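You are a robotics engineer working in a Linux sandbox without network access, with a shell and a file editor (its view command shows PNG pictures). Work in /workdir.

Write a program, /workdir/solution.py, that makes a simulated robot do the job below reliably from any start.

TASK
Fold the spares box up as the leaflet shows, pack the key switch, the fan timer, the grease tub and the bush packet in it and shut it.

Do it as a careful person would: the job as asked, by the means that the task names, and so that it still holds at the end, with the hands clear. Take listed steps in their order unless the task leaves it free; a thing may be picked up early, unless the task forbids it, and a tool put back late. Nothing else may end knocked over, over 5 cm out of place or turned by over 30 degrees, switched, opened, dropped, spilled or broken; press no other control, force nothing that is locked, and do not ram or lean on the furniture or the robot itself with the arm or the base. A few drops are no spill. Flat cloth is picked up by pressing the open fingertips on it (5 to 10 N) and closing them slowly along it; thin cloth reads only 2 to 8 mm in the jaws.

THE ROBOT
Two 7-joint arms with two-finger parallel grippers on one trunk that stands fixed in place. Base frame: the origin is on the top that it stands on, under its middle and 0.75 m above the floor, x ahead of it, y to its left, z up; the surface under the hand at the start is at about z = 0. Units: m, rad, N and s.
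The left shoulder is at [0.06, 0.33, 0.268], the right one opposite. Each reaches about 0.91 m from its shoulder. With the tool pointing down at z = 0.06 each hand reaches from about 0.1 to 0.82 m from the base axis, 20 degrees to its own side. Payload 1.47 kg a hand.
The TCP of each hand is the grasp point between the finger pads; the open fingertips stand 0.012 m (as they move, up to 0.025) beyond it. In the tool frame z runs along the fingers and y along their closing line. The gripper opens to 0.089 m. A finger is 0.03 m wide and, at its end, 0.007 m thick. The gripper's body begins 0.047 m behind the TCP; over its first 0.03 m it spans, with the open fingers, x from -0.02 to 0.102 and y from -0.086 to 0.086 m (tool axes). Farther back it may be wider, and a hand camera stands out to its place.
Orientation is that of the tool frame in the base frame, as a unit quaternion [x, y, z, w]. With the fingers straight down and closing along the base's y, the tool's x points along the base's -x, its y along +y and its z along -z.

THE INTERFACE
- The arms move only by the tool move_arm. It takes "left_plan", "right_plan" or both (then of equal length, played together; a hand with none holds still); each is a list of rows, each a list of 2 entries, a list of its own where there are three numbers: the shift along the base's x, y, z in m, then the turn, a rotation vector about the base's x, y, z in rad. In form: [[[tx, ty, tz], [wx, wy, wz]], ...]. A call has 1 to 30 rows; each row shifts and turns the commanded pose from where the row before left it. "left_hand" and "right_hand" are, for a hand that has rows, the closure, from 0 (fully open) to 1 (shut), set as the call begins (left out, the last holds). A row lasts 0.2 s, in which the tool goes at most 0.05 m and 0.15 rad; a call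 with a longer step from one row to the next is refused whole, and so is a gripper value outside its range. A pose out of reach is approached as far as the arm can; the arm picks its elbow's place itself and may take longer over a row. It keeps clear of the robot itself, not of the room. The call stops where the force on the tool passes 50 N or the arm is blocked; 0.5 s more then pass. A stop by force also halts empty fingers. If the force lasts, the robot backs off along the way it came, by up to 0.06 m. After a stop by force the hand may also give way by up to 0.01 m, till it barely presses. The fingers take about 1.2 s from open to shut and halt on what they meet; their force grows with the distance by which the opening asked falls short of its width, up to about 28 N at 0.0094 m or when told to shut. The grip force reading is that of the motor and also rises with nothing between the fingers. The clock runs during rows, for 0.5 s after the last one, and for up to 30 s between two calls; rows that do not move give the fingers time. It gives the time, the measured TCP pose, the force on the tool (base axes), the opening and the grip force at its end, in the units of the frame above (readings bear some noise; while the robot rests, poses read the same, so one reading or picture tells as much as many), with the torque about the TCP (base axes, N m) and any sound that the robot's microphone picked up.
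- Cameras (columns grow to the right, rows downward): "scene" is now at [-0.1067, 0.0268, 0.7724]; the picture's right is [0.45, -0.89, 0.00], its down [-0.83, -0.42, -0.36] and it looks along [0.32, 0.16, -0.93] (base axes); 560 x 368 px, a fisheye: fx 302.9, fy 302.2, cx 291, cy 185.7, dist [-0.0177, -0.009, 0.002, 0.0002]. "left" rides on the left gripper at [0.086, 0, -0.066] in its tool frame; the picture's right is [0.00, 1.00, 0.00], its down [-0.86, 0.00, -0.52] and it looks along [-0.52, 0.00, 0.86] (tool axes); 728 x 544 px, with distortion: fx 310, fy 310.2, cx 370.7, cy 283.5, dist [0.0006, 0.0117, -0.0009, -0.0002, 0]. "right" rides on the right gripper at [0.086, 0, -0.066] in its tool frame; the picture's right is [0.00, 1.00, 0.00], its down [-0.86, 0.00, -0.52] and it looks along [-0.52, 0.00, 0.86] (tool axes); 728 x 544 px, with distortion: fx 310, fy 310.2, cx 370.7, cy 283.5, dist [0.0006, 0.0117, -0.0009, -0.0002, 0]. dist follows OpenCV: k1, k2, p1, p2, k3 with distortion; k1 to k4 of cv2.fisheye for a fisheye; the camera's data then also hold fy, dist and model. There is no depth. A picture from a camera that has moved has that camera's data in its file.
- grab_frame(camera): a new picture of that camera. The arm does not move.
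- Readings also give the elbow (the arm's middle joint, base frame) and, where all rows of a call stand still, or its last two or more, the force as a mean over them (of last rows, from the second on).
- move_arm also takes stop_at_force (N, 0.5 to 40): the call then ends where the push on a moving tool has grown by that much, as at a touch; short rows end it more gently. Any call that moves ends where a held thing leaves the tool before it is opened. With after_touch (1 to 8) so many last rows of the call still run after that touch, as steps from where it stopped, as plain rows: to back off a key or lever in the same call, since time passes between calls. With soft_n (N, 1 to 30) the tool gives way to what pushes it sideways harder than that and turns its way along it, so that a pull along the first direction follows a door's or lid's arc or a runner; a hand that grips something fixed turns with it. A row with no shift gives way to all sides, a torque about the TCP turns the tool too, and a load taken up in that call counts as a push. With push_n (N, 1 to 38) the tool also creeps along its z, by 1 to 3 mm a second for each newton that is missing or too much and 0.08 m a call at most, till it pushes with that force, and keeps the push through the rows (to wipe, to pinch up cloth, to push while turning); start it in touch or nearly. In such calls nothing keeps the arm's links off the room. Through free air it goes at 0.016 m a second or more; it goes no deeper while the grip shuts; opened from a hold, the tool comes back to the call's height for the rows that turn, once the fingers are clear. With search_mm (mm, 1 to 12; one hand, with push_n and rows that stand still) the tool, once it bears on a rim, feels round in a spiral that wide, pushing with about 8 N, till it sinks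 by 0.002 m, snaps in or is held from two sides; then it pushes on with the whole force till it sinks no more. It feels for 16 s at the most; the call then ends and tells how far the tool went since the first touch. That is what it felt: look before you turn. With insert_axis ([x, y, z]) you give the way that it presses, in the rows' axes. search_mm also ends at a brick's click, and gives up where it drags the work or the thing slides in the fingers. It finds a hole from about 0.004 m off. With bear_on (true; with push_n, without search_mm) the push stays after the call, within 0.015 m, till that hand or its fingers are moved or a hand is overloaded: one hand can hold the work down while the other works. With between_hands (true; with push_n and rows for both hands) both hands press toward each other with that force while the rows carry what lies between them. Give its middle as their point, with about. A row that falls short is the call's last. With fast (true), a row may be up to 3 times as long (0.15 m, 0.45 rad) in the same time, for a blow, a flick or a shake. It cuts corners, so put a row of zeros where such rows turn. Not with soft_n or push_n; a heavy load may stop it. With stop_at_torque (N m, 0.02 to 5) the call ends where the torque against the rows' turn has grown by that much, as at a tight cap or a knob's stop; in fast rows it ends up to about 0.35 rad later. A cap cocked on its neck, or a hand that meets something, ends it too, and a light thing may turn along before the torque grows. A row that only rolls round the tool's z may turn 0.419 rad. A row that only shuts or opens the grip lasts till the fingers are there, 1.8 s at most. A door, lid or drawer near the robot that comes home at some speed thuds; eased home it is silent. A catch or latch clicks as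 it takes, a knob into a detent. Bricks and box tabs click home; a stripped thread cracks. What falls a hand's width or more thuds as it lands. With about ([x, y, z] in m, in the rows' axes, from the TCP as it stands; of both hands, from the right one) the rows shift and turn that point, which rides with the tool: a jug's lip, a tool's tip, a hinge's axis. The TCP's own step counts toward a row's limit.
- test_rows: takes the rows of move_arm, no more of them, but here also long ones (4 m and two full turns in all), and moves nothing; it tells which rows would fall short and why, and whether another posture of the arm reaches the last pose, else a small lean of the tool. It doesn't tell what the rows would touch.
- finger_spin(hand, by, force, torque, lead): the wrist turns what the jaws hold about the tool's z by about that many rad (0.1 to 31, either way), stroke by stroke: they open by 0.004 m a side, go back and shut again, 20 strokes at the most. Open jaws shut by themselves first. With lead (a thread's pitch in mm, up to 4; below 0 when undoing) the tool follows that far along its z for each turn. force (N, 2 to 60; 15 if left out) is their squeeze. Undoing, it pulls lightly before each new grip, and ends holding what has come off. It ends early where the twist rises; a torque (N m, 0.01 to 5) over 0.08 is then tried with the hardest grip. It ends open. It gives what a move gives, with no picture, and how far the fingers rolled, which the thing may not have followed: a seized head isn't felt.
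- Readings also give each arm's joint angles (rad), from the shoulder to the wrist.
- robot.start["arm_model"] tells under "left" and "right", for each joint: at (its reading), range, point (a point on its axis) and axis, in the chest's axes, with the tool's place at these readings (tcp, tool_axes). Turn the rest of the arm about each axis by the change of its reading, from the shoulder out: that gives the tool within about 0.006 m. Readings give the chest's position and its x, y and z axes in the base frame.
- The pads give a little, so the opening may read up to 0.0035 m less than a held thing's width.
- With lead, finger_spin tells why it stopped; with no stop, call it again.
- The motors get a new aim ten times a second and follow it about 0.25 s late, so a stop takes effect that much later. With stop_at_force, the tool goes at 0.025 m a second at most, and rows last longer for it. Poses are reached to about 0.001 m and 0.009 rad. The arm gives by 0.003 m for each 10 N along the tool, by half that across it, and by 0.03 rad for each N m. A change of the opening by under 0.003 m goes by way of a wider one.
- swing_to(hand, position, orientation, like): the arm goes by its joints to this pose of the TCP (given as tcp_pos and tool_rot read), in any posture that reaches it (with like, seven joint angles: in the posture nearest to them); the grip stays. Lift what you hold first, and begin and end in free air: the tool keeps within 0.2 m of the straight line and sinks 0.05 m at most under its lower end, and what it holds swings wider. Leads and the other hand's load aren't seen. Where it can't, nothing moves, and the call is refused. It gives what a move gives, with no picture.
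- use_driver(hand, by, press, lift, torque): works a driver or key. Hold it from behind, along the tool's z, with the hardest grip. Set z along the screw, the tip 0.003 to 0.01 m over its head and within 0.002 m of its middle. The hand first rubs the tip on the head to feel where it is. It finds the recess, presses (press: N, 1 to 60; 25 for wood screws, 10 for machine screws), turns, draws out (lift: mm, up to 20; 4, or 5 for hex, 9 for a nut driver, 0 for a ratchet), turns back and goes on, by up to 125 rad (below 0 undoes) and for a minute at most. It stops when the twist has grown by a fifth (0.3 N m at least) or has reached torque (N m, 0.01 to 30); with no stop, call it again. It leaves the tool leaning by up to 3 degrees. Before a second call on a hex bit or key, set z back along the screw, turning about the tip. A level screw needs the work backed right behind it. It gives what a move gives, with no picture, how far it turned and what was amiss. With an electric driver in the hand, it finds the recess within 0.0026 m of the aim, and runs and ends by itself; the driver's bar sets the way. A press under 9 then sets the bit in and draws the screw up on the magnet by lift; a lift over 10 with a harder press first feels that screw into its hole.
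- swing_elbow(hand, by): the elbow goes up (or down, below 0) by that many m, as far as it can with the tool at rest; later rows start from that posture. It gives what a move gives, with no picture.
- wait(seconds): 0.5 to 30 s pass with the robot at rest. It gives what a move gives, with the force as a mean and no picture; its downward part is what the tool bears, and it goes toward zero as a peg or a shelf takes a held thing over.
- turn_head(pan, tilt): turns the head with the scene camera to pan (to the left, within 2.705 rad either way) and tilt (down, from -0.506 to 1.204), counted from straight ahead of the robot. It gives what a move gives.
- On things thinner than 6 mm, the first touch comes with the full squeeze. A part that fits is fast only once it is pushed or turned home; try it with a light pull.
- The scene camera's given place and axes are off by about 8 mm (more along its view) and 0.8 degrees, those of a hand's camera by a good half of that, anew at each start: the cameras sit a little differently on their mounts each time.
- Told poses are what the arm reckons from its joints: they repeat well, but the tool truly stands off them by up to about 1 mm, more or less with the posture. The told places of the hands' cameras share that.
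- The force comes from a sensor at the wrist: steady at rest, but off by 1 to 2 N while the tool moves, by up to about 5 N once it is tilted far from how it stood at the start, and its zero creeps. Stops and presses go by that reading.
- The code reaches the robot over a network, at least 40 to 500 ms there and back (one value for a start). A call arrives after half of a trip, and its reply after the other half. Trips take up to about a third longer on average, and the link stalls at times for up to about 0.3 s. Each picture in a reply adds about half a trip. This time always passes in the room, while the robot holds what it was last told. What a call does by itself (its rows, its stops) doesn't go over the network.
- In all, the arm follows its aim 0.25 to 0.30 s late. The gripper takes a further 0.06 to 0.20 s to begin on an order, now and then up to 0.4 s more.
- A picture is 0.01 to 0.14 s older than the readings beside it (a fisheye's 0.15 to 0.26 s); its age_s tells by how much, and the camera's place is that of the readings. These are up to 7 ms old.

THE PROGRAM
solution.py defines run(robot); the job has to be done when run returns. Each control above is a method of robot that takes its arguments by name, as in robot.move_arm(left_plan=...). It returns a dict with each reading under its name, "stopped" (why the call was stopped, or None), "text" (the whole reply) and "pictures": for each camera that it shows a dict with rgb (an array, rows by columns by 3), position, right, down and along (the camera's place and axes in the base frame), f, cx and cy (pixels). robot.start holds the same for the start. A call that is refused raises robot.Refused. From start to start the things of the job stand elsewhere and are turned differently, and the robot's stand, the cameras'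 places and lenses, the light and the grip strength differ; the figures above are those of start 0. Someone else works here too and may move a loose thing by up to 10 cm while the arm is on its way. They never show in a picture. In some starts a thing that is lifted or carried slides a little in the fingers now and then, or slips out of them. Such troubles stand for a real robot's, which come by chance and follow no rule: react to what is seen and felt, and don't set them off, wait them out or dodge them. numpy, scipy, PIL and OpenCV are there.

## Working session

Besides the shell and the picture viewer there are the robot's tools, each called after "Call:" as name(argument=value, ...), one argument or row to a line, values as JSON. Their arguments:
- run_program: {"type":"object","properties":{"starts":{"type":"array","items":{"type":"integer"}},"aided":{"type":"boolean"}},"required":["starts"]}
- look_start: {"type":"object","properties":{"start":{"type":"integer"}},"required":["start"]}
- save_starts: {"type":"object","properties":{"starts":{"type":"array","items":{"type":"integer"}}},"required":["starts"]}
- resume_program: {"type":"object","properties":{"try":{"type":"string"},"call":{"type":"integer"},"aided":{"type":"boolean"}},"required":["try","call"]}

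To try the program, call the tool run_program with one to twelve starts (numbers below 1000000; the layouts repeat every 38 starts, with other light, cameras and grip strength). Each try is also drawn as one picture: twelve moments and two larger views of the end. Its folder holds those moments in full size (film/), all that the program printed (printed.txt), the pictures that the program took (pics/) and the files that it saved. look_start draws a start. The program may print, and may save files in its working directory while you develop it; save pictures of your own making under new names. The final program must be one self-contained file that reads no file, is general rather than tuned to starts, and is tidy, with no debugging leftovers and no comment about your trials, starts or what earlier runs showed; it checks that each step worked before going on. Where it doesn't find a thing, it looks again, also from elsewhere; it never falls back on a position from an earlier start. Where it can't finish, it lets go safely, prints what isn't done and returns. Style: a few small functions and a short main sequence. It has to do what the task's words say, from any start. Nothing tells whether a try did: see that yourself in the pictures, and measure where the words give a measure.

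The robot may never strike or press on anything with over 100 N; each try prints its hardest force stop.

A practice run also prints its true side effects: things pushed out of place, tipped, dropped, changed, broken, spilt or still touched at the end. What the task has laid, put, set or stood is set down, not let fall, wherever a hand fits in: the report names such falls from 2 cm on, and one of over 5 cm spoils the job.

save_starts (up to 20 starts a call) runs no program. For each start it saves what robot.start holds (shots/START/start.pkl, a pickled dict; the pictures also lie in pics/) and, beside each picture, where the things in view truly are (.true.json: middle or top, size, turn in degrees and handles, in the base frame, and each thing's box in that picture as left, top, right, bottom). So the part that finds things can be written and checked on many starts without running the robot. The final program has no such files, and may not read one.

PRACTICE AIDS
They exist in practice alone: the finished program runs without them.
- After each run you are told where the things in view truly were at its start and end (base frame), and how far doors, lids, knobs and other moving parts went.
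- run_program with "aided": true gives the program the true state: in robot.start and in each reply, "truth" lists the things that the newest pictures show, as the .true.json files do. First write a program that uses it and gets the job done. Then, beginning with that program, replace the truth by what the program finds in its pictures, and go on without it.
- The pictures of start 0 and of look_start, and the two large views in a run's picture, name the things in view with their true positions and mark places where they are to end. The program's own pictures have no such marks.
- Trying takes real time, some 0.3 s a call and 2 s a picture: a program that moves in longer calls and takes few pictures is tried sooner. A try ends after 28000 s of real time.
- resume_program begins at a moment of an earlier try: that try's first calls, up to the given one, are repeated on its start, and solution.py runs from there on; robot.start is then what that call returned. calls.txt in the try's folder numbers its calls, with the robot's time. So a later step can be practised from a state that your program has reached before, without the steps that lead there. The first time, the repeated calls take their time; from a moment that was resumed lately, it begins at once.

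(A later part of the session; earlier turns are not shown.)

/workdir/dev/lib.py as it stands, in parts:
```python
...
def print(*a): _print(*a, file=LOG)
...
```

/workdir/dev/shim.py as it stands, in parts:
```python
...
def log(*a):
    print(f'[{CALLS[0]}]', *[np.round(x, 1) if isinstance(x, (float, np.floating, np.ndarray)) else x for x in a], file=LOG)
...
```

```bash
cd /workdir; cat src/30_ops.py
```

```text
SPOTS = np.array(across([(45, 138), (100, 95), (103, 35), (103, -30), (100, -88), (88, -195), (35, -255),
                         (40, -150), (40, -60), (40, 60)]))


def from_arm(hand, tip, points):
    """How far points are from the line between an arm's base and its fingertips."""
    arm, away = tip - BASES[hand], points - BASES[hand]
    share = np.clip(np.sum(arm * away, -1) / np.sum(arm * arm, -1), 0, 1)
    return distance(away, share[..., None] * arm)


def best_spots(path):
    """Two spots on the blank, far apart, that the hands can follow along the most of the path, and how far."""
    tips = spread_out(SPOTS, path)
    left, right = tips[:, :, None], tips[:, None]
    fine = (left[..., 1] - right[..., 1] > 70)
    for hand, own, other in ((LEFT, left, right), (RIGHT, right, left)):
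        fine &= (np.abs(distance(own, BASES[hand]) - 400) < 192) & (own[..., 0] > 70)
        fine &= (distance(own, 0) > 125) & (from_arm(hand, own, other) > 175)
    counts = np.logical_and.accumulate(fine).sum(0)
    merit = (counts + 1) * np.interp(distance(SPOTS[:, None], SPOTS), (175, 200, 260, 400), (0, 0.6, 1, 1.02))
    i, j = np.unravel_index(merit.argmax(), merit.shape)
    return {LEFT: SPOTS[i], RIGHT: SPOTS[j]}, counts[i, j]


def over_spots(spots, box, z):
    return {hand: np.array([*place(box, spot, z, 0)[:3], 75 if hand == LEFT else -75, 0, 0])
            for hand, spot in spots.items()}


def slide(arms, spots, path):
    """Presses both hands' fingertips on the flat blank and slides it along the path."""
    arms.travel(over_spots(spots, path[0], CARD + 4))
    arms.play({hand: [arms.aim[hand]] * 5 for hand in spots}, push_n=6)
    z = {hand: arms.aim[hand][2] for hand in spots}
    log('press', z[LEFT], z[RIGHT], arms.force(LEFT), arms.force(RIGHT))
    arms.play({hand: [over_spots(spots, box, z[hand])[hand] for box in path] for hand in spots}, step=4, push_n=6)
    log('slid', arms.force(LEFT), arms.force(RIGHT))
    arms.travel({hand: arms.raised(hand, 200) for hand in spots})


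def near(box, goal, mm, degrees):
    return distance(box[:2], goal[:2]) < mm and abs(box[2] - goal[2]) < degrees


def bring_blank(bench):
    """Slides the blank to where there is room to fold it, with its lid to the right."""
    goal = best_place(bench.room, FLAT_ROOM, (305, 0))
    for _ in range(16):
        bench.box[2] = (bench.box[2] + 180) % 360 - 180
        if near(bench.box, goal, 8, 3):
            return
        path = slide_path(bench.room, bench.box, goal)
        spots, count = best_spots(path)
        log('slide', goal, *spots.values(), count, path[count - 1], clearance(bench.room, BLANK, path).min())
        if count < 2:
            break
        bench.arms.hover(over_spots(spots, path[0], 200))
        seen = bench.glance()
        if seen and near(bench.box, path[0], 25, 6):
            path += np.linspace(bench.box - path[0], 0, len(path))
            slide(bench.arms, spots, path[:count])
            bench.box = path[count - 1]
            seen = bench.glance()
        if not seen:
            bench.survey()
    raise Unfinished('the blank could not be slid to a free place')


def prepare(bench):
    bench.survey()
    for _ in range(3):
        bring_blank(bench)
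        if bench.calibrate(RIGHT) and bench.calibrate(LEFT):
            bring_blank(bench)
            return bench.look()
        bench.survey()
    raise Unfinished('the blank cannot be made out')


def hold(bench, hand, ready, spot, azimuth, lean=(0, 0), force=34, z=CARD):
    """Pins the box down with the shut fingers of one hand, with the other one at its ready pose."""
    reach = distance(bench.pose(spot, z, 0)[:2], BASES[hand])
    lean = bench.leaning(hand, [spot], lean, least=np.clip(reach, NEAREST, 320))
    pin = bench.pose(spot, z + 2.5 + np.hypot(*lean) / 6, azimuth, lean)
    bench.arms.travel({hand: pin, OTHER[hand]: ready}, width=0)
    bench.arms.bear(hand, force)


class Flap:
    """A flap as the narrow side of shut fingers works on it; r runs outward from the box's middle."""

    def __init__(self, bench, hand, name, along, azimuth, edge=None):
        self.bench, self.arms, self.hand, self.azimuth, self.table = bench, bench.arms, hand, azimuth, 0
        _, outward, self.root, outline = PANELS[name]
        self.edge = edge or max(outline @ unit(outward))
        self.length, self.pressed = self.edge - self.root, None
        self.out, self.hinge = unit(outward + bench.box[2]), turned(np.abs(unit(outward + 90)), bench.box[2])
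        self.origin = bench.box[:2] + along * self.hinge

    def dip(self, lean):
        return np.abs(np.radians([lean @ self.out, lean @ self.hinge])) @ [HALF_FINGER, 6]

    def at(self, r, z):
        """The pose with the fingers' inner corner at r and so high over the table."""
        xy = self.origin + (r + HALF_FINGER) * self.out
        lean = lean_off(self.hand, xy)
        return np.array([*xy, self.table + z + self.dip(lean), self.azimuth + self.bench.box[2], *lean])

    def corner(self, pose):
        return np.array([(pose[:2] - self.origin) @ self.out - HALF_FINGER, pose[2] - self.dip(pose[4:]) - self.table])

    def behind(self, angle):
        return self.at(*(turned((self.length - 9, -1.5), angle) + (self.root, 1)))

    def reach(self, pin):
        """Pins the box with the other hand and feels for the table in front of the flap."""
        hold(self.bench, OTHER[self.hand], self.at(self.edge + 9, 6), *pin)
        touched = self.arms.touch(self.hand, self.at(self.edge + 9, -4), step=2)
        self.table = self.corner(self.arms.pose(self.hand))[1]
        if not touched or self.table > 3 or self.arms.force(OTHER[self.hand])[2] < 12:
            raise Unfinished('the fingers did not get to a flap')

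    def press_edge(self, force):
        """Presses on the flap's edge."""
        self.arms.move(self.hand, self.at(self.edge + 9, 0.3), self.at(self.edge - 1, 0.3), step=3)
        self.arms.press(self.hand, [*(force * self.out), 2], 0.35, 5)
        log('edge', self.table, self.corner(self.arms.pose(self.hand)) - (self.edge, 0), self.arms.force(self.hand))
        self.pressed = self.corner(self.arms.aim[self.hand])

    def feel_edge(self, force, least):
        """Presses on the edge and takes its place from the feel; gives the shift from where it was seen."""
        self.press_edge(force)
        off = np.clip(self.corner(self.arms.pose(self.hand))[0] - self.edge, least, 4)
        self.origin += off * self.out
        self.pressed[0] -= off
        return off * self.out

    def swing(self, angles, shorter=0):
        """Takes the edge along its arc through these angles, on a radius so much shorter than the first one."""
        arm, low = self.pressed - (self.root, 0)
        way = np.maximum(arm - shorter, self.length - 13) * unit(np.array(angles))
        self.arms.move(self.hand, *[self.at(self.root + r, low + z) for r, z in way.T], step=6)

    def loosen(self):
        """Takes the edge up a little and eases it back, which leaves it standing just off the table."""
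        self.swing([*range(3, 21, 3), 18, 18, *range(18, 0, -3)])
        self.arms.move(self.hand, self.at(self.edge + 4, 4), step=1.5)
        log('  loosened', *[f'{abbr(n)}={a:.1f}' for n, a in sorted(true_folds(0).items()) if n in ('front wall', 'wall top', 'inner wall')] if self.edge == 166 and snap(self.arms, self.hand, True) else '')

    def pry(self, force, stops=(4, 9), curl=0):
        """Takes the edge up by friction and lets it spring back; tells whether it stayed on the fingers."""
        arms, shorter = self.arms, 0
        for angles in np.split(np.arange(3, 65, 3), stops):
            self.swing(angles, shorter + curl * np.minimum(angles / 42, 1) ** 2)
            push = turned([arms.force(self.hand)[:2] @ self.out, arms.force(self.hand)[2]], -angles[-1])
            shorter -= np.clip(0.3 * (push[0] - force), -1.5, 1.5)
            log('lifted', angles[-1], push, np.linalg.norm(self.corner(arms.pose(self.hand)) - (self.root, 0)) - self.length)
            if angles[-1] > 25 and np.linalg.norm(push) < 1.3:
                break
        arms.move(self.hand, self.at(self.root + 0.7 * self.length, self.length),
                  self.at(self.edge + 8, self.length / 2), self.at(self.edge + 8, 2), step=15)
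        log('  pried', *[f'{abbr(n)}={a:.1f}' for n, a in sorted(true_folds(0).items()) if n in ('front wall', 'wall top', 'inner wall')] if self.edge == 166 and snap(arms, self.hand, True) else '')
        return angles[-1] > 45

    def push_to(self, angle):
        self.arms.move(self.hand, *map(self.behind, np.arange(18, angle, 8)), self.behind(angle), step=8)

    def set_at(self, angle):
        """Holds the flap at the angle till its crease has set, and lets it come back."""
        asked = angle
        for _ in range(4):
            r, z = self.corner(self.arms.pose(self.hand)) - (self.root, 1)
            asked += np.clip(angle - 2.5 - np.degrees(np.arctan2(z, r)), -6, 6)
            self.arms.move(self.hand, *[self.behind(asked)] * 5)
        log('held', asked, self.arms.force(self.hand))
        self.arms.move(self.hand, *map(self.behind, np.linspace(angle, 90, 5)),
                       self.at(self.root + self.length / 2, self.length), step=12)


def crease(bench, hand, pin, name, along, azimuth, force, angle):
    """Lifts a flap by its edge and folds it so far over that it springs back to about square."""
    flap = Flap(bench, hand, name, along, azimuth)
    flap.reach(pin)
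    if bench.folds.get(name, 0) < 45:
        flap.feel_edge(force, -2.5)
        flap.pry(force)
    flap.push_to(angle)
    flap.set_at(angle)


def fold_side(bench, name, effort):
    own, s = (RIGHT, 1) if bench.box[1] < 40 else (LEFT, -1)
    if name == 'far side':
        crease(bench, OTHER[own], [(-45, -45 * s), -45 * s], name, 45 * s, -180 * s, 11 + effort, 148 + effort)
    else:
        make_room(bench, SIDED_ROOM, (325, bench.box[1]), (86.5, 0), 90)
        crease(bench, own, [(35, 50 * s), 70 * s, (15, 3 * s)], name, 40 * s, 180 * s, 11 + effort, 148 + effort)
    bench.folds.update({name.replace('side', ear): -24 for ear in ('front ear', 'back ear')})


def pinch(arms, goals, hand, width=40):
    """Takes the hands to their goals and shuts one of them on card; gives the thickness that it holds."""
    arms.travel(goals, z=80, width={other: width * (other == hand) for other in goals})
    arms.move(hand, *[goals[hand]] * 5, width=0)
    log('pinch', arms.width(hand), arms.force(hand))
    return arms.width(hand)


def let_go(arms, hand, width=40):
    arms.move(hand, *[arms.aim[hand]] * 4, width=width)


def fold_ear(bench, name, effort):
    """Sweeps an ear in, well past square, while the other hand holds its side upright."""
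    arms, sx, sy = bench.arms, 1 if 'far' in name else -1, 1 if 'front' in name else -1
    hand = LEFT if sy > 0 else RIGHT
    bearing = heading(hand, bench.pose((120 * sx, 100 * sy), 0, 0)[:2]) - bench.box[2]
    azimuth = sy * min(70, 135 + sy * bearing)

    def spot(a, gap=0.0):
        along, normal = unit(a)[::-1] * [-sx, sy], unit(a) * [sx, sy]
        bulk = np.abs(turned(normal, -azimuth)) @ [HALF_FINGER, 6]
        return np.array([86.5 * sx, 68 * sy]) + 34 * along + (bulk + 1.5 + gap) * normal

    cramped = distance(bench.pose((86.5 * sx, -35 * sy), 0, 0)[:2], BASES[OTHER[hand]]) < 270
    held = (86.5 * sx, -sy * (20 if cramped else 35))
    slant = bench.leaning(OTHER[hand], [held], (0, 0 if cramped else -20 * sy), toward=(0, 1))
    grip = bench.pose(held, 18, -90 * sy, slant)
    spots = [spot(-26, 15), *map(spot, np.linspace(-10, 157 + 3 * effort, 15))]
    lean = bench.leaning(hand, spots, slant + (0, sy * (19 if cramped else 25)))
    poses = [bench.pose(xy - 12 * np.tan(np.radians(lean)), 23, azimuth, lean) for xy in spots]
    if pinch(arms, {OTHER[hand]: grip, hand: poses[0]}, OTHER[hand]) > 0.8:
        arms.move(hand, *poses, *poses[-1:] * 13, step=10)
        log('ear', arms.force(hand), lean, cramped)
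        arms.move(hand, *poses[-1:-5:-1], step=10)
    let_go(arms, OTHER[hand])


def roll_front(bench):
    """Raises the front wall and lays the inner wall over the ears; tells whether the fingers rest on it."""
    make_room(bench, EARED_ROOM, bench.box[:2], (86.5, 0), 90, slack=8)
    flap = Flap(bench, LEFT, 'front wall', 0, 90, edge=166)
    flap.reach([(0, -56), 0, (0, -24), 28])
    bench.box[:2] += flap.feel_edge(8, -1)
    flap.loosen()
    for force in (7, 9, 11):
        flap.press_edge(force)
        if flap.pry(force, stops=(4, 7, 9, 11, 13, 16), curl=3.5):
            flap.push_to(90)
            way = (88, 84), (72, 82), (59, 73), (45, 62), (47, 55)
            bench.arms.move(LEFT, *[bench.pose((0, y), z, 90) for y, z in way], step=6)
            log('rolled', bench.arms.force(LEFT))
            return bench.arms.touch(LEFT, bench.pose((0, 52), 42, 90), force=7)
    return False


def jaws(bench, inner, z, width):
    """The left hand's pose astride the front wall, with the inner fingertip at this y and z."""
    return bench.pose((0, inner + width / 2), z - shortening(width), 0)


def follow_down(bench):
    """Opens the fingers that rest on the inner wall, and swings it down with the inner one."""
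    arms = bench.arms
    log('topped', arms.force(LEFT), arms.pose(LEFT)[2])
    arms.move(LEFT, bench.pose((0, 45), 49, 90), bench.pose((0, 36), 49, 0), step=6)
    for inner, z, width in ((36, 49, 14), (36, 49, 30), (35, 49, 45), (35, 49, 58), (35, 41, 58), (35, 38, 44),
                            (38, 32, 38), (43, 24, 33)):
        arms.move(LEFT, *[jaws(bench, inner, z, width)] * 2, width=width, step=6)


def pinch_front(bench):
    """Pinches the foot of the inner wall against the front wall, again and again till they meet."""
    arms = bench.arms
    for _ in range(6):
        arms.insist(LEFT, *[jaws(bench, 48, 18, 28)] * 2, width=28, step=6)
        arms.insist(LEFT, jaws(bench, 46, 5.5, 28), step=4)
        log('down', arms.force(LEFT), arms.width(LEFT), arms.pose(LEFT)[2])
        outward = unit(bench.box[2] + 90)
        bench.box[:2] += np.clip(0.25 * (arms.force(LEFT)[:2] @ outward - 2), 0, 2) * outward
        arms.insist(LEFT, *[bench.pose((0, 68), 6, 0)] * 12, width=0)
        log('pinch', arms.width(LEFT), arms.force(LEFT))
        if arms.width(LEFT) < 11:
            break
    for width in (5, 8.5, 12, 36):
        arms.move(LEFT, *[bench.pose((0, 68), 6, 0)] * 3, width=width)
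    arms.lift(LEFT)


def lock_front(bench):
    """Pinches the double wall together and presses on its top; tells whether both tabs were heard to click."""
    arms, locked = bench.arms, bench.arms.clicks + 2
    follow_down(bench)
    for _ in range(3):
        pinch_front(bench)
        for x in (0, -45, 45):
            arms.travel({LEFT: bench.pose((x, 66), 56, 90)}, width=0)
            arms.touch(LEFT, bench.pose((x, 66), 40, 90), force=25)
            log('seated', arms.force(LEFT), arms.pose(LEFT)[2])
            if arms.clicks >= locked:
                return True
        arms.travel({LEFT: jaws(bench, 40, 30, 40)}, width=40)
    return False


def fold_front(bench):
    for _ in range(4):
        mark(bench, 'front wall')
        if attempt(bench, roll_front):
            if not lock_front(bench):
                break
            bench.folds.update({part: 90 for part in PANELS if 'front' in part}, **{'wall top': 90, 'inner wall': 90})
            bench.folds.update({'far side': 89, 'near side': 89})
            return bench.look()
        bench.look()
    raise Unfinished('the front wall could not be locked')


def make_room(bench, points, wish, handle=(0, 68), azimuth=0, slack=12):
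    """Draws the box by one of its walls to a place with room for these points of its frame."""
    arms, goal = bench.arms, best_place(bench.room, points, wish)
    for _ in range(3):
        if near(bench.box, goal, slack, slack / 2):
            return
        log('carry', goal, clearance(bench.room, points, goal))
        goals = {RIGHT: kept_off(RIGHT, bench.pose((0, -220), HIGH, -90)), LEFT: bench.pose(handle, 20, azimuth)}
        if 1 < pinch(arms, goals, LEFT) < 14:
            arms.move(LEFT, place(goal, handle, 20, azimuth), step=15, turn=4)
            bench.box = goal
        let_go(arms, LEFT)
        bench.look()


def fold_wing(bench, name, effort):
    if name == 'far wing':
        make_room(bench, FAR_WING_ROOM, (305, 60))
        spot = np.clip(245 - bench.box[0], -55, -30), -228
        crease(bench, LEFT, [spot, -70, (0, -18)], name, -174, -180, 11 + effort, 149 + 2 * effort)
    else:
        make_room(bench, NEAR_WING_ROOM, (350, 60))
        crease(bench, RIGHT, [(35, -165), 70, (15, 3)], name, -178, 180, 11 + effort, 151 + 2 * effort)


def fold_tuck(bench, name, effort):
    make_room(bench, NEAR_WING_ROOM, (350, 60))
    crease(bench, RIGHT, [(20, -170), 0, (0, 25)], name, -25, -90, 13 + effort, 135 + 2 * effort)


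def on_lid(wall, lid, r, off):
    """The y and z of a point r along the lid and off its middle plane, with the two folds at these angles."""
    frame = panel_frames([0, 0, 0], {'back wall': wall, 'lid': lid})['lid']
    return on_panel(frame, (0, -117 - r), off)[1:]


def hold_front(bench, ready):
    hold(bench, LEFT, ready, (30, 79), 90, (5, 12), 18, 49)


def lift_lid(bench, name, effort):
    """Pulls the lid up by its tuck, so that it stays high enough for a finger to get under it."""
    arms, wall, lid = bench.arms, bench.folds.get('back wall', 0), bench.folds.get('lid', 0)

    def grip(a):
        y, z = on_lid(wall + a, lid, 134.5, 17)
        return bench.pose((-30, y), z, 0, (0, wall + lid + 0.85 * a - 7))

    top = 52 + 2 * effort - wall - lid
    hold_front(bench, grip(0) + [0, 0, 70, 0, 0, 0])
    arms.travel({RIGHT: grip(0)}, width=40)
    arms.move(RIGHT, *[grip(0)] * 4, width=0)
    log('tuck pinch', arms.width(RIGHT), arms.force(RIGHT))
    arms.move(RIGHT, *map(grip, np.linspace(0, top, 13)), *[grip(top)] * 15, step=12)
    log('lid up', arms.force(RIGHT), arms.force(LEFT)); snap(arms, LEFT)
    arms.move(RIGHT, *map(grip, np.linspace(top, top - 28, 7)), step=12)
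    let_go(arms, RIGHT)
    arms.insist(RIGHT, arms.aim[RIGHT] + [*(50 * attitude(arms.aim[RIGHT]).apply([0, 0, -1])), 0, 0, 0])
    arms.lift(RIGHT, 170)
    bench.folds['lid'] = 2


def behind_lid(bench, wall, lid, r, lean, gap=0.0):
    """The right hand's pose with the fingertips' front corner on the lid's outer face."""
    y, z = on_lid(wall, lid, r, -CARD / 2 - gap) + HALF_FINGER * unit(lean) * [-1, 1]
    return bench.pose((-10, y), z, -90, (0, lean))


def push_upright(bench):
    """Gets the right fingers under the lid and pushes until the back wall stands."""
    arms, wall, lid = bench.arms, bench.folds['back wall'], bench.folds['lid']
    ready = behind_lid(bench, wall, lid, 131, -40, 12) + [*turned((0, -45), bench.box[2]), 0, 0, 0, 0]
    hold_front(bench, np.array([*ready[:2], HIGH, *ready[3:]]))
    arms.move(RIGHT, ready)
    arms.move(RIGHT, behind_lid(bench, wall, lid, 115, -40, 12), step=10)
    log('under', arms.force(RIGHT), arms.pose(RIGHT))
    arms.move(RIGHT, *[behind_lid(bench, a, lid, 115, -40, 12) for a in np.arange(wall, 62 - 0.75 * lid, 6)],
              behind_lid(bench, 50, 20, 90, -40), behind_lid(bench, 58, 15, 50, -38), step=10)
    log('behind', arms.force(RIGHT))
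    arms.move(RIGHT, behind_lid(bench, 75, 15, 50, -30), behind_lid(bench, 90, 22, 50, -20), step=8)
    log('upright', arms.force(RIGHT)); snap(arms, LEFT)


def raise_back(bench, name, effort):
    arms = bench.arms
    push_upright(bench)
    arms.move(RIGHT, *[arms.aim[RIGHT]] * 15, behind_lid(bench, 65, 15, 50, -35), behind_lid(bench, 40, 10, 60, -40),
              behind_lid(bench, 25, 5, 170, -30), step=12)
    arms.lift(RIGHT, HIGH)


def shut_lid(bench, name, effort):
    """Lowers the lid with one hand while the other steadies the box and then guides the tuck in."""
    arms = bench.arms

    def lower(wall, *angles):
        arms.move(RIGHT, *[behind_lid(bench, wall, a, 50, -15) for a in angles], step=5)
        log('lower', angles[-1], arms.force(RIGHT), arms.force(LEFT)); snap(arms, LEFT)

    def guide(y, z):
        return bench.pose((30, y + HALF_FINGER), z, 90, (5, 5))

    push_upright(bench)
    lower(90, 35, 48, 58)
    if arms.force(RIGHT)[2] > 10:
        raise Unfinished('a wing does not go into the box')
    arms.lift(LEFT, 66)
    arms.move(LEFT, guide(82, 54), step=5)
    lower(88, 69)
    arms.move(LEFT, guide(59.5, 53), step=4)
    lower(88, 76, 84)
    arms.move(LEFT, guide(110, 80))
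    lower(86, 90)
    arms.touch(RIGHT, behind_lid(bench, 86, 110, 50, -15), force=8)
    arms.press(RIGHT, [0, 0, 12], 0.2, 4)
    log('pressed', arms.force(RIGHT), arms.pose(RIGHT)[2]); snap(arms, LEFT)
    arms.move(RIGHT, *[arms.aim[RIGHT]] * 30)
    arms.move(RIGHT, arms.raised(RIGHT, 58), step=1)
    log('eased', arms.force(RIGHT), arms.pose(RIGHT)[2]); snap(arms, LEFT)
    bench.folds['back wall'] = 87


def attempt(bench, action, *details):
    """Gives what the action gives; where it is broken off, the hands let go and rise."""
    try:
        return action(bench, *details)
    except (Unfinished, bench.arms.robot.Refused) as trouble:
        log('  > broken off:', trouble)
        bench.arms.withdraw()


def fold(bench, name, action, rest, least, parts=()):
    """Does one fold, measures how it rests, and does it again, harder, while it falls short."""
    for effort in range(4):
        mark(bench, name)
        attempt(bench, action, name, effort)
        bench.folds[name] = rest
        bench.look(name)
        if sum(bench.folds[part] for part in (name, *parts)) >= least:
            return
    raise Unfinished(f'the {name} could not be folded')
```

```bash
cd /workdir; cat src/20_vision.py; cat dev/sum.sh
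```

```text
def mirrored(points):
    return [(-x, y) for x, y in points][::-1]


def across(points):
    return points + mirrored(points)


def paired(name, parent, outward, hinge, outline):
    return {'far ' + name: (parent.replace('side', 'far side'), outward, hinge, outline),
            'near ' + name: (parent.replace('side', 'near side'), 180 - outward, hinge, mirrored(outline))}


# The blank in the box frame (x away from the robot, y toward the front wall).
# Each panel: what it hangs on, the direction it points in, its hinge's distance and its outline.
PANELS = {
    'base': (None, 0, 0, across([(86.5, -71.5), (86.5, 71.5)])),
    **paired('side', 'base', 0, 86.5, [(86.5, -69), (131, -69), (131, 69), (86.5, 69)]),
    **paired('front ear', 'side', 90, 68, [(89, 68), (129, 68), (129, 106.5), (119, 126.3), (89, 126.3)]),
    **paired('back ear', 'side', -90, 68, [(89, -120.3), (119, -120.3), (129, -100.5), (129, -68), (89, -68)]),
    'front wall': ('base', 90, 71.5, across([(88, 71.5), (88, 117)])),
    'wall top': ('front wall', 90, 117, across([(88, 117), (84, 124)])),
    'inner wall': ('wall top', 90, 124, across([(83.5, 124), (80.3, 166), (63, 166), (61, 169), (32, 169), (30, 166)])),
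    'back wall': ('base', -90, 71.5, across([(88, -117), (88, -71.5)])),
    'lid': ('back wall', -90, 117, across([(82, -249.5), (82, -117)])),
    **paired('wing', 'lid', 0, 82, [(82, -242), (118.4, -228), (118.4, -162), (109, -146), (99, -133), (82, -123)]),
    'tuck': ('lid', -90, 249.5, across([(65.3, -285.5), (76.3, -249.5)])),
}
CARD = 3.0
ANGLES = range(1, 100, 8)
LID_STATES = [{'back wall': wall, 'lid': lid} for wall in ANGLES for lid in ANGLES]


def ramp(values, low, high):
    return np.clip((values - low) / (high - low), 0, 1)


def rim(outline, spacing):
    """Points along an anticlockwise outline, with their outward normals."""
    points, normals = [], []
    for a, b in zip(np.array(outline), np.roll(outline, -1, 0)):
        length = np.linalg.norm(b - a)
        count = int(length / spacing) + 1
        points += [a + (b - a) * (i + 0.5) / count for i in range(count)]
        normals += [turned((b - a) / length, -90)] * count
    return np.array(points), np.array(normals)


RIMS = {name: rim(panel[3], 4) for name, panel in PANELS.items()}


def panel_frames(box, folds):
    """For each panel the matrix that takes (x, y, off its middle plane, 1) to the base frame."""
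    frames = {None: np.eye(4)}
    frames[None][:2, :2], frames[None][:3, 3] = turned(np.eye(2), -box[2]), [*box[:2], CARD / 2]
    for name, (parent, outward, hinge, _) in PANELS.items():
        out, bend = np.append(unit(outward), 0), np.eye(4)
        bend[:3, :3] = cv2.Rodrigues(np.array([out[1], -out[0], 0]) * np.radians(folds.get(name, 0.0)))[0]
        bend[:3, 3] = hinge * (out - bend[:3, :3] @ out)
        frames[name] = frames[parent] @ bend
    return frames


def on_panel(frame, xy, off=0.0):
    return np.asarray(xy, float) @ frame[:3, :2].T + off * frame[:3, 2] + frame[:3, 3]


class View:
    """A picture with its camera; mount corrects the camera's told place (mm) and axes (degrees)."""

    def __init__(self, picture, mount, name=None):
        self.name, self.camera, self.mount = name, picture, mount
        self.eye = 1000 * np.array(picture['position'])
        self.rgb = cv2.GaussianBlur(picture['rgb'].astype(np.float32), (0, 0), 0.7)
        red, green, blue = np.log(self.rgb + 8).transpose(2, 0, 1)
        tint = np.dstack([red - blue, 2 * green - red - blue])
        self.light = self.rgb.max(2)
        greys = tint[(np.abs(tint).max(2) < 0.25) & (self.light > 90)]
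        self.tint = tint - np.median(np.vstack([greys, np.zeros((500, 2), np.float32)]), 0)
        self.colour = np.linalg.norm(self.tint, axis=2)
        self.white = ramp(self.colour, 0.42, 0.22) * ramp(self.light, 40, 60)
        self.wood = ramp(self.tint[..., 0], 0.22, 0.42) * (np.abs(self.tint[..., 1]) < 0.4)
        self.green = ramp(self.tint[..., 1], 0.25, 0.45) * (np.abs(self.tint[..., 0] + 0.25) < 0.45)

    def project(self, points):
        camera, k = self.camera, self.camera['dist']
        axes = cv2.Rodrigues(np.radians(self.mount[3:]))[0] @ [camera['right'], camera['down'], camera['along']]
        x, y, z = np.moveaxis((points - self.eye) @ axes.T + self.mount[:3], -1, 0)
        if camera['model'] == 'fisheye':
            angle = np.arctan2(np.hypot(x, y), z)
            scale = angle * np.polyval([*k[::-1], 1], angle ** 2) / (np.hypot(x, y) + 1e-9)
            x, y = x * scale, y * scale
        else:
            x, y = np.clip([x, y] / np.maximum(z, 1), -2, 2)
            r2 = x * x + y * y
            scale = np.polyval([k[4], k[1], k[0], 1], r2) + 2 * (k[2] * y + k[3] * x)
            x, y = x * scale + k[3] * r2, y * scale + k[2] * r2
        return np.stack([camera['f'] * x + camera['cx'], camera['fy'] * y + camera['cy']], -1)

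    def cover(self, polygons):
        mask = np.zeros(self.light.shape, np.float32)
        for polygon in polygons:
            cv2.fillPoly(mask, [np.round(16 * self.project(polygon)).astype(np.int32)], 1, shift=4)
        return mask


def sample(image, pixels):
    return cv2.remap(image, np.float32(pixels).reshape(len(pixels), -1, 2), None, cv2.INTER_LINEAR)


def find_edges(view, pixels, normals, reach):
    """Along each normal, the place where white card gives way to a colour, and whether there is one."""
    lines = pixels[:, None] + np.arange(-reach - 3, reach + 4)[:, None] * normals[:, None]
    white, colour, rgb = (sample(image, lines) for image in (view.white, view.colour, view.rgb))
    rise = colour[:, 5:-1] + colour[:, 6:] - colour[:, :-6] - colour[:, 1:-5]
    score = white[:, :-6] * white[:, 1:-5] * ramp(rise, 0.15, 0.6)
    step = ramp(colour[:, 4:-2] - colour[:, 2:-4], -0.5, 0.5)
    best = np.argmax(score * step * (1 - 0.4 * np.abs(np.linspace(-1, 1, 2 * reach + 1))), 1)
    index = np.arange(len(pixels))
    window = rgb[index[:, None], best[:, None] + np.arange(7)]
    window -= window[:, -1:].copy()
    share = np.einsum('ijk,ik->ij', window, window[:, 0]) / (np.sum(window[:, 0] ** 2, 1)[:, None] + 1)
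    offset = best - reach - 3.5 + np.clip(share, 0, 1).sum(1)
    return pixels + offset[:, None] * normals, score[index, best] > 0.3


def match_outline(view, box, folds, reach):
    """Pairs the box's expected silhouette with the picture's edges, but not on faces that the table tints."""
    frames = panel_frames(box, folds)
    faces = {name: CARD / 2 * np.sign((view.eye - frames[name][:3, 3]) @ frames[name][:3, 2]) for name in PANELS}
    outlines = {name: on_panel(frames[name], PANELS[name][3], faces[name]) for name in PANELS}
    tinted = [name for name in PANELS if faces[name] < 0 and frames[name][2, 2] > -0.3]
    cover, matches = view.cover(outlines.values()) + view.cover(map(outlines.get, tinted)), {}
    for name, (points, outward) in RIMS.items():
        pixels, along, beyond = (view.project(on_panel(frames[name], p, faces[name]))
                                 for p in (points, points + turned(outward, 90), points + outward))
        normals = turned(along - pixels, 90) / (np.linalg.norm(along - pixels, axis=1)[:, None] + 1e-9)
        normals *= np.sign(np.sum(normals * (beyond - pixels), 1))[:, None]
        inside, *outside = sample(cover, pixels[:, None] + np.array([[-3], [3], [6]]) * normals[:, None]).T
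        shown = (np.abs(inside - 1) < 0.1) & (sum(outside) < 0.1) & (sample(view.light, pixels)[:, 0] > 35)
        edges, found = find_edges(view, pixels, normals, reach)
        matches[name] = (faces[name], shown, found, edges, normals)
    return matches


def fit_box(views, box, folds, slack):
    """Fits the box's place and folds and, within slack, the mounts; also gives the share of the outline that fits."""
    names, mounts = [name for name in folds if folds[name]], {view.name: view.mount for view in views}
    start = np.concatenate([box, [folds[name] for name in names], *mounts.values()])
    spread = np.array([50, 50, 15] + [4] * len(names) + ([slack] * 3 + [slack / 10] * 3) * len(mounts))

    def unpack(values):
        fitted = dict(zip(mounts, values[3 + len(names):].reshape(-1, 6)))
        for view in views:
            view.mount = fitted[view.name]
        return values[:3], {**folds, **dict(zip(names, values[3:]))}

    def misses(values):
        frames, gaps = panel_frames(*unpack(values)), []
        for view, matches in zip(views, pairings):
            points = np.vstack([on_panel(frames[name], RIMS[name][0], matches[name][0]) for name in PANELS])
            shown, found, edges, normals = (np.concatenate([m[i] for m in matches.values()]) for i in (1, 2, 3, 4))
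            gaps.append(np.where(found, np.sum((edges - view.project(points)) * normals, 1), 99)[shown])
        return np.concatenate(gaps)

    values = start
    for reach in (22, 14, 8, 4, 4):
        pairings = [match_outline(view, *unpack(values), reach) for view in views]
        slopes = np.transpose([misses(values + 0.01 * step) - misses(values) for step in np.diag(spread)]) / 0.01
        for scale in (reach / 2, reach / 4, reach / 5):
            gaps = misses(values)
            weighted = slopes.T / (1 + (gaps / scale) ** 2) ** 2 / 4
            values = values - spread * np.linalg.solve(weighted @ slopes + np.eye(len(spread)),
                                                       weighted @ gaps + (values - start) / spread)
    gaps = misses(values)
    return *unpack(values), np.sum(np.abs(gaps) < 2) / max(len(gaps), 80)


def brown_lines(view):
    """How much each pixel is part of a thin line that is darker and warmer than what lies on both sides of it."""
    dark = view.light / (cv2.morphologyEx(view.light, cv2.MORPH_CLOSE, np.ones((9, 9))) + 1)
    warm = cv2.morphologyEx(cv2.GaussianBlur(view.tint[..., 0], (0, 0), 0.8), cv2.MORPH_TOPHAT, np.ones((7, 7)))
    return ramp(dark, 0.92, 0.8) + ramp(warm, 0.02, 0.15)


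def ear_angle(views, box, folds, name):
    """The angle at which the views show the cut edge along the top of an ear, unless it still sticks out."""
    edge = np.array([point for point, outward in zip(*RIMS[name]) if outward[0] * np.sign(point[0]) > 0.5])
    angles = np.arange(30, 116, 2)
    points = np.array([on_panel(panel_frames(box, {**folds, name: angle})[name], edge) for angle in angles])
    merits = np.prod([1 + sample(brown_lines(view), view.project(points)).sum(1) for view in views], 0)
    return likeliest_folds(views, box, {**folds, name: angles[merits.argmax()]},
                           [{name: angle} for angle in range(-34, 30, 8)])[name]


def likeliest_folds(views, box, folds, trials):
    """The folds as expected, unless one of the trials suits the views clearly better."""
    def merit(trial):
        matches = [match for view in views for match in match_outline(view, box, trial, 4).values()]
        return sum(np.sum(shown * (2 * found - 1)) for _, shown, found, _, _ in matches)

    trials = [{**folds, **trial} for trial in trials]
    merits = np.array([merit(trial) for trial in trials])
    log('scan', merit(folds), merits if len(merits) < 20 else merits.max())
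    return trials[merits.argmax()] if merits.max() > merit(folds) + 10 else folds
#!/bin/bash
# sum.sh RUN: one paragraph per start: steps with times, replies, outcome
for d in /workdir/runs/$1_*; do echo "--- ${d##*/}"; grep -E "==|DONE|  >|Error" $d/log.txt | sed -E 's/out of reach, approached as far as the arm can: row [0-9]+ \(row [0-9]+:/OOR/; s/; the commanded pose.*//; s/ +/ /g; s/== //; s/stopped in row [0-9]+/stop/; s/the force on the tool/F/' | grep -v -E "${2:-xxxx}" | cut -c1-95 | awk '{printf "%s|", $0} END {print ""}' | cut -c1-${3:-1500}; done
```

```bash
cd /workdir; grep -n -A70 "== fan timer" runs/048_start6/log.txt | cut -c1-190 | head -130; ls runs/048_start6
```

```text
178:[469] == fan timer t=850
179-[472]   thing [156.  84.  80.] 79.2
180-[475]   thing [156.  88.  80.] 79.5
181-[477]   still 50.6
182-[480]   thing [224.  64.  80.] 66.5
183-[483]   thing [224.  64.  80.] 80.2
184-[485]   still 61.8
185-[485]   truly fan timer along/across [-2.  -0.3] yaw -1.0 z [0.008, 0.04] tilt 0 age 0
186-[486] down [224.  64.  14.  80.   0.  -0.] 14.4 [-0.3  0.2  0. ]
187-[487] grip 44.0 [-0.4  0.  -0.1]
188-[489]   > stopped in row 1 (left hand): the held thing left the tool; the commanded pose is now the measured one
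189-[491] carried 0.0 [-0.6 -0.2 -0.3] [ 348.4 -138.6   71.9   88.9    0.4   -0.1]
190-[498]   fit q=86 [ 353.9 -100.4   -1. ] err [-1.1 -0.4  1. ] FS=88 NS=88 FFE=90/90 NFE=90/90 FBE=96 NBE=90 FW=89/89 WT=90/85 IW=90/94 BW=46/43 L=4/8 FW=87/86 NW=86/88 T=77/78
191-[498]   truly fan timer along/across [192.8 137.7] yaw -8.0 z [0.008, 0.04] tilt 0 age 0
192:[498] == fan timer t=889
193-[502]   thing [ 548. -172.   80.] 63.8
194-[505]   thing [ 536. -320.   85.] 28.3
195-[506]   > left hand out of reach, approached as far as the arm can: row 2 (row 2: the arm is stretched; short by 0.015 m and 0.0 rad)
196-[507]   > left hand out of reach, approached as far as the arm can: row 1 (row 1: the arm is stretched; short by 0.019 m and 0.0 rad)
197-[508]   > left hand out of reach, approached as far as the arm can: row 1 (row 1: the arm is stretched; short by 0.037 m and 0.0 rad)
198-[512]   fit q=89 [ 354.4 -100.4   -1.1] err [-0.6 -0.4  0.9] FS=89 NS=87 FFE=90/90 NFE=90/90 FBE=96 NBE=90 FW=89/89 WT=90/85 IW=90/94 BW=45/43 L=5/8 FW=88/86 NW=85/88 T=77/78
199-[512]   truly fan timer along/across [192.7 138.4] yaw -7.9 z [0.008, 0.04] tilt 0 age 0
200-[512] == grease tub t=910
201-[515]   thing [184. 176.  15.] 80.2
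202-[518]   thing [184. 180.  15.] 81.3
203-[520]   still 95.2
204-[520]   truly grease tub along/across [ 0.  -2.8] yaw -5.0 z [0.008, 0.036] tilt 0 age 0
205-[521] down [184.  180.   14.   45.    2.7  -3.3] 15.0 [ 0.   0.  -0.1]
206-[522] grip 45.2 [-0.3  0.   0.1]
207-[525] carried 45.2 [-0.4 -0.1 -0.4] [350.2 -81.3  71.5  88.7   0.3  -0.5]
208-[526] set 2.2 45.2 [-0.2  0.   0.2]
209-[533]   fit q=86 [ 354.5 -100.2   -1.1] err [-0.5 -0.2  0.9] FS=89 NS=87 FFE=90/90 NFE=90/90 FBE=96 NBE=90 FW=89/89 WT=90/85 IW=90/94 BW=45/43 L=5/8 FW=87/86 NW=85/88 T=78/78
210-[533]   truly grease tub along/across [-0.8 -1.2] yaw -3.9 z [0.003, 0.031] tilt 0 age 0
211-[533] == bush packet t=944
212-[537]   thing [276. 164. 155.] 54.2
213-[540]   thing [276. 164. 160.] 75.8
214-[542]   still 97.9
215-[542]   truly bush packet along/across [ 0.3 -0.9] yaw 0.0 z [0.008, 0.03] tilt 0 age 0
216-[543] down [276. 164.  14. -20.   0.  -0.] 14.2 [-0.4  0.3  0.2]
217-[544] grip 36.0 [-1.   0.   0.4]
218-[547] carried 36.0 [ 0.1  0.3 -0.6] [ 406.  -110.9   72.    88.9   -0.2   -0.1]
219-[548] set 0.4 36.0 [ 0.2 -0.1  0. ]
220-[554]   fit q=80 [ 356.3 -100.4   -1.1] err [-0.7 -0.4  0.9] FS=89 NS=88 FFE=90/90 NFE=90/90 FBE=96 NBE=90 FW=89/89 WT=90/85 IW=90/94 BW=46/43 L=4/8 FW=88/86 NW=85/88 T=77/78
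221-[554]   truly bush packet along/across [0.4 0.1] yaw 0.1 z [0.003, 0.025] tilt 0 age 0
222:[554] == fan timer t=981
223-[557]   thing [420. -72.  85.] 50.8
224-[560]   thing [ 296. -108.   45.] 41.7
225-[563]   thing [284. -16.  20.] 34.7
226-[566]   thing [212.  56.  80.] 77.6
227-[569]   thing [212.  60.  80.] 77.1
228-[571]   still 71.8
229-[571]   truly fan timer along/across [ 2.5 -2.6] yaw 1.0 z [0.008, 0.04] tilt 0 age 0
230-[572] down [212.  60.  14. -10.   0.  -0.] 14.3 [-0.6  0.2 -0.2]
231-[573] grip 44.0 [-0.4  0.2  0. ]
232-[576] carried 44.0 [-0.2  0.4 -1. ] [ 350.4 -137.4   72.    88.8   -0.1    0.1]
233-[577] set 0.5 44.0 [-0.7  0.   0.5]
234-[583]   fit q=81 [ 356.3 -100.6   -1. ] err [-0.7 -0.6  1. ] FS=89 NS=87 FFE=90/90 NFE=90/90 FBE=96 NBE=90 FW=89/89 WT=90/85 IW=90/94 BW=45/43 L=5/8 FW=87/86 NW=85/88 T=78/78
235-[583]   truly fan timer along/across [ 3.5 -0.3] yaw 0.0 z [0.003, 0.035] tilt 0 age 0
236-[583] == lid t=1024
237-[589] pressed [-3.3  1.6 10.7] [387.4 -23.6  46.3  89.    4.8  12.5]
238-[590] bear [-6.1  5.1 17.7] [387.6 -23.9  46.1  88.9   4.8  12.5]
239-[592] under [-1.3  0.1  0.9] [ 342.6 -298.9  103.6  -90.7   -0.2  -39.7]
240-[593] behind [-1.3 -0.4  0.9]
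241-[594] upright [-0.6 -2.7  1.1]
242-[595]    snap [ 357. -101.   -2.] BW=91 L=20 NW=88 T=78 WT=85
243-[596] lower 58 [-0.1 -1.9  3.2] [-4.5  5.  17. ]
244-[597]    snap [ 357. -101.   -2.] BW=91 L=56 NW=88 T=78 WT=85
245-[600] lower 69 [ 0.8 -0.5  4. ] [-0.3  0.   0. ]
246-[601]    snap [ 357. -101.   -2.] BW=91 L=64 NW=88 T=78 WT=85
247-[603] lower 84 [-3.6 -3.  11.9] [-0.2  1.8 -0.2]
248-[604]    snap [ 357. -101.   -2.] BW=91 L=76 NW=88 T=100 WT=85
249-[606] lower 90 [-2.3  0.5 10.7] [-0.8  0.1 -0.5]
250-[607]    snap [ 357. -101.   -2.] BW=90 L=90 NW=88 T=91 WT=85
251-[612] pressed [-2.5  0.8 10.8] 50.3
252-[613]    snap [ 358. -101.   -2.] BW=89 L=94 NW=88 WT=85
253-[615] eased [-0.7  0.2  1.3] 57.6
254-[616]    snap [ 358. -101.   -2.] BW=88 L=93 NW=88 WT=85
255-[620] scan 419 416
256-[620]   fit q=90 [357.8 -98.8  -1.3] err [-0.2  2.2  0.7] FS=93 NS=92 FFE=90/90 NFE=90/90 FBE=96 NBE=90 FW=92/89 WT=90/85 IW=90/94 BW=87/88 L=89/93 FW=85/88 NW=85/88 T=79/86
257-[620] DONE
calls.txt
film
film.png
log.txt
pics
printed.txt
raw.txt
solution.py
state_121.txt
state_159.txt
state_170.txt
state_181.txt
state_192.txt
state_203.txt
state_273.txt
state_310.txt
state_347.txt
state_374.txt
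state_403.txt
state_424.txt
state_443.txt
state_469.txt
state_498.txt
state_512.txt
state_533.txt
state_554.txt
state_583.txt
state_93.txt
```

```bash
cd /workdir; ls dev
```

```text
cam.py
dry.py
e1.py
e10.py
e11.py
e12.py
e13.py
e14.py
e15.py
e16.py
e2.py
e3.py
e4.py
e5.py
e6.py
e7.py
e8.py
e9.py
ears.py
fk.py
kin.py
layouts.py
lib.py
mk.sh
mont.py
pins.py
probe_data.py
raw.py
room.py
shim.py
sum.sh
t_fit.py
t_plan.py
t_room.py
t_survey.py
topview.py
vt.py
```

```bash
cd /workdir; for d in runs/04[1-8]_*; do awk -v d=${d##*/} '/== key switch/{p=1} /== lid/{p=0} p&&/held thing/{print d, $1, $2,$3,$4,$5,$6; getline; print "    ", substr($0,1,110)}' $d/log.txt; done
python3 - <<'E'
import glob,re,collections
st=collections.defaultdict(lambda: collections.defaultdict(list))
for d in sorted(glob.glob('runs/04[4-8]_*')):
    name=None;seq=[]
    for l in open(d+'/log.txt'):
        m=re.search(r'== (key switch|fan timer|grease tub|bush packet|lid)',l)
        if m: name=m.group(1);seq=[];continue
        m=re.search(r'thing \[.*\] ([\d.]+)',l)
        if m: seq.append(float(m.group(1)))
        m=re.search(r'still ([\d.]+)',l)
        if m: st[name]['still'].append(float(m.group(1)))
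        if '] grip' in l and seq:
            st[name]['first'].append(seq[0]); st[name]['close']+=seq[-1:]
for n,s in st.items():
    for k,v in s.items(): print(n,k,len(v),sorted(v)[:7],sorted(v)[len(v)//2])
E
```

```text
041_start7 [161] > stopped in row 2
     [161] carried 0.0 [-0.3 -0.2  0.9] [349.5 244.   72.7 104.5  -0.2   0.3]
041_start7 [232] > stopped in row 1
     [239]   fit q=97 [301.8 -44.6   0.6] err [ 0.8  0.4 -0.4]
045_start23 [449] > stopped in row 1
     [451] carried 0.0 [0.1 0.1 0.2] [296.1  46.7  72.1  89.8   0.2   1.4]
045_start23 [525] > stopped in row 7
     [525] carried 0.0 [-0.2  0.5  0.5] [309.4 220.6  72.4  81.8  -0.   -0.2]
048_start11 [481] > stopped in row 1
     [487]   fit q=87 [354.3  62.4  -1.6] err [ 0.3  1.4 -0.6] FS=89 NS=88 FFE=90/90 NFE=90/90 FBE=94 NBE=90 FW=91/
048_start6 [489] > stopped in row 1
     [491] carried 0.0 [-0.6 -0.2 -0.3] [ 348.4 -138.6   71.9   88.9    0.4   -0.1]
key switch still 55 [0.2, 1.9, 32.0, 33.0, 36.2, 36.6, 40.9] 71.3
key switch first 30 [44.3, 50.4, 50.4, 51.1, 51.2, 52.2, 52.9] 63.3
key switch close 30 [55.9, 56.4, 58.6, 61.7, 63.9, 68.2, 70.0] 75.8
fan timer still 65 [11.0, 15.1, 16.9, 17.7, 18.2, 23.1, 24.4] 53.2
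fan timer first 29 [49.2, 50.8, 77.4, 78.3, 79.2, 80.4, 81.5] 84.7
fan timer close 29 [41.3, 53.8, 55.7, 58.3, 60.3, 60.5, 62.5] 80.2
grease tub still 31 [0.0, 79.8, 80.7, 81.5, 86.3, 91.3, 92.1] 95.5
grease tub first 30 [72.2, 73.0, 75.0, 75.9, 76.9, 78.1, 78.4] 84.6
grease tub close 30 [72.4, 78.5, 79.6, 79.7, 80.8, 81.3, 81.3] 84.3
bush packet still 40 [0.0, 52.2, 52.9, 57.4, 64.6, 65.2, 74.7] 96.0
bush packet first 35 [34.9, 35.7, 38.6, 42.7, 43.0, 43.8, 43.8] 54.8
bush packet close 35 [59.0, 61.1, 64.7, 65.2, 66.5, 66.6, 67.3] 72.6
```

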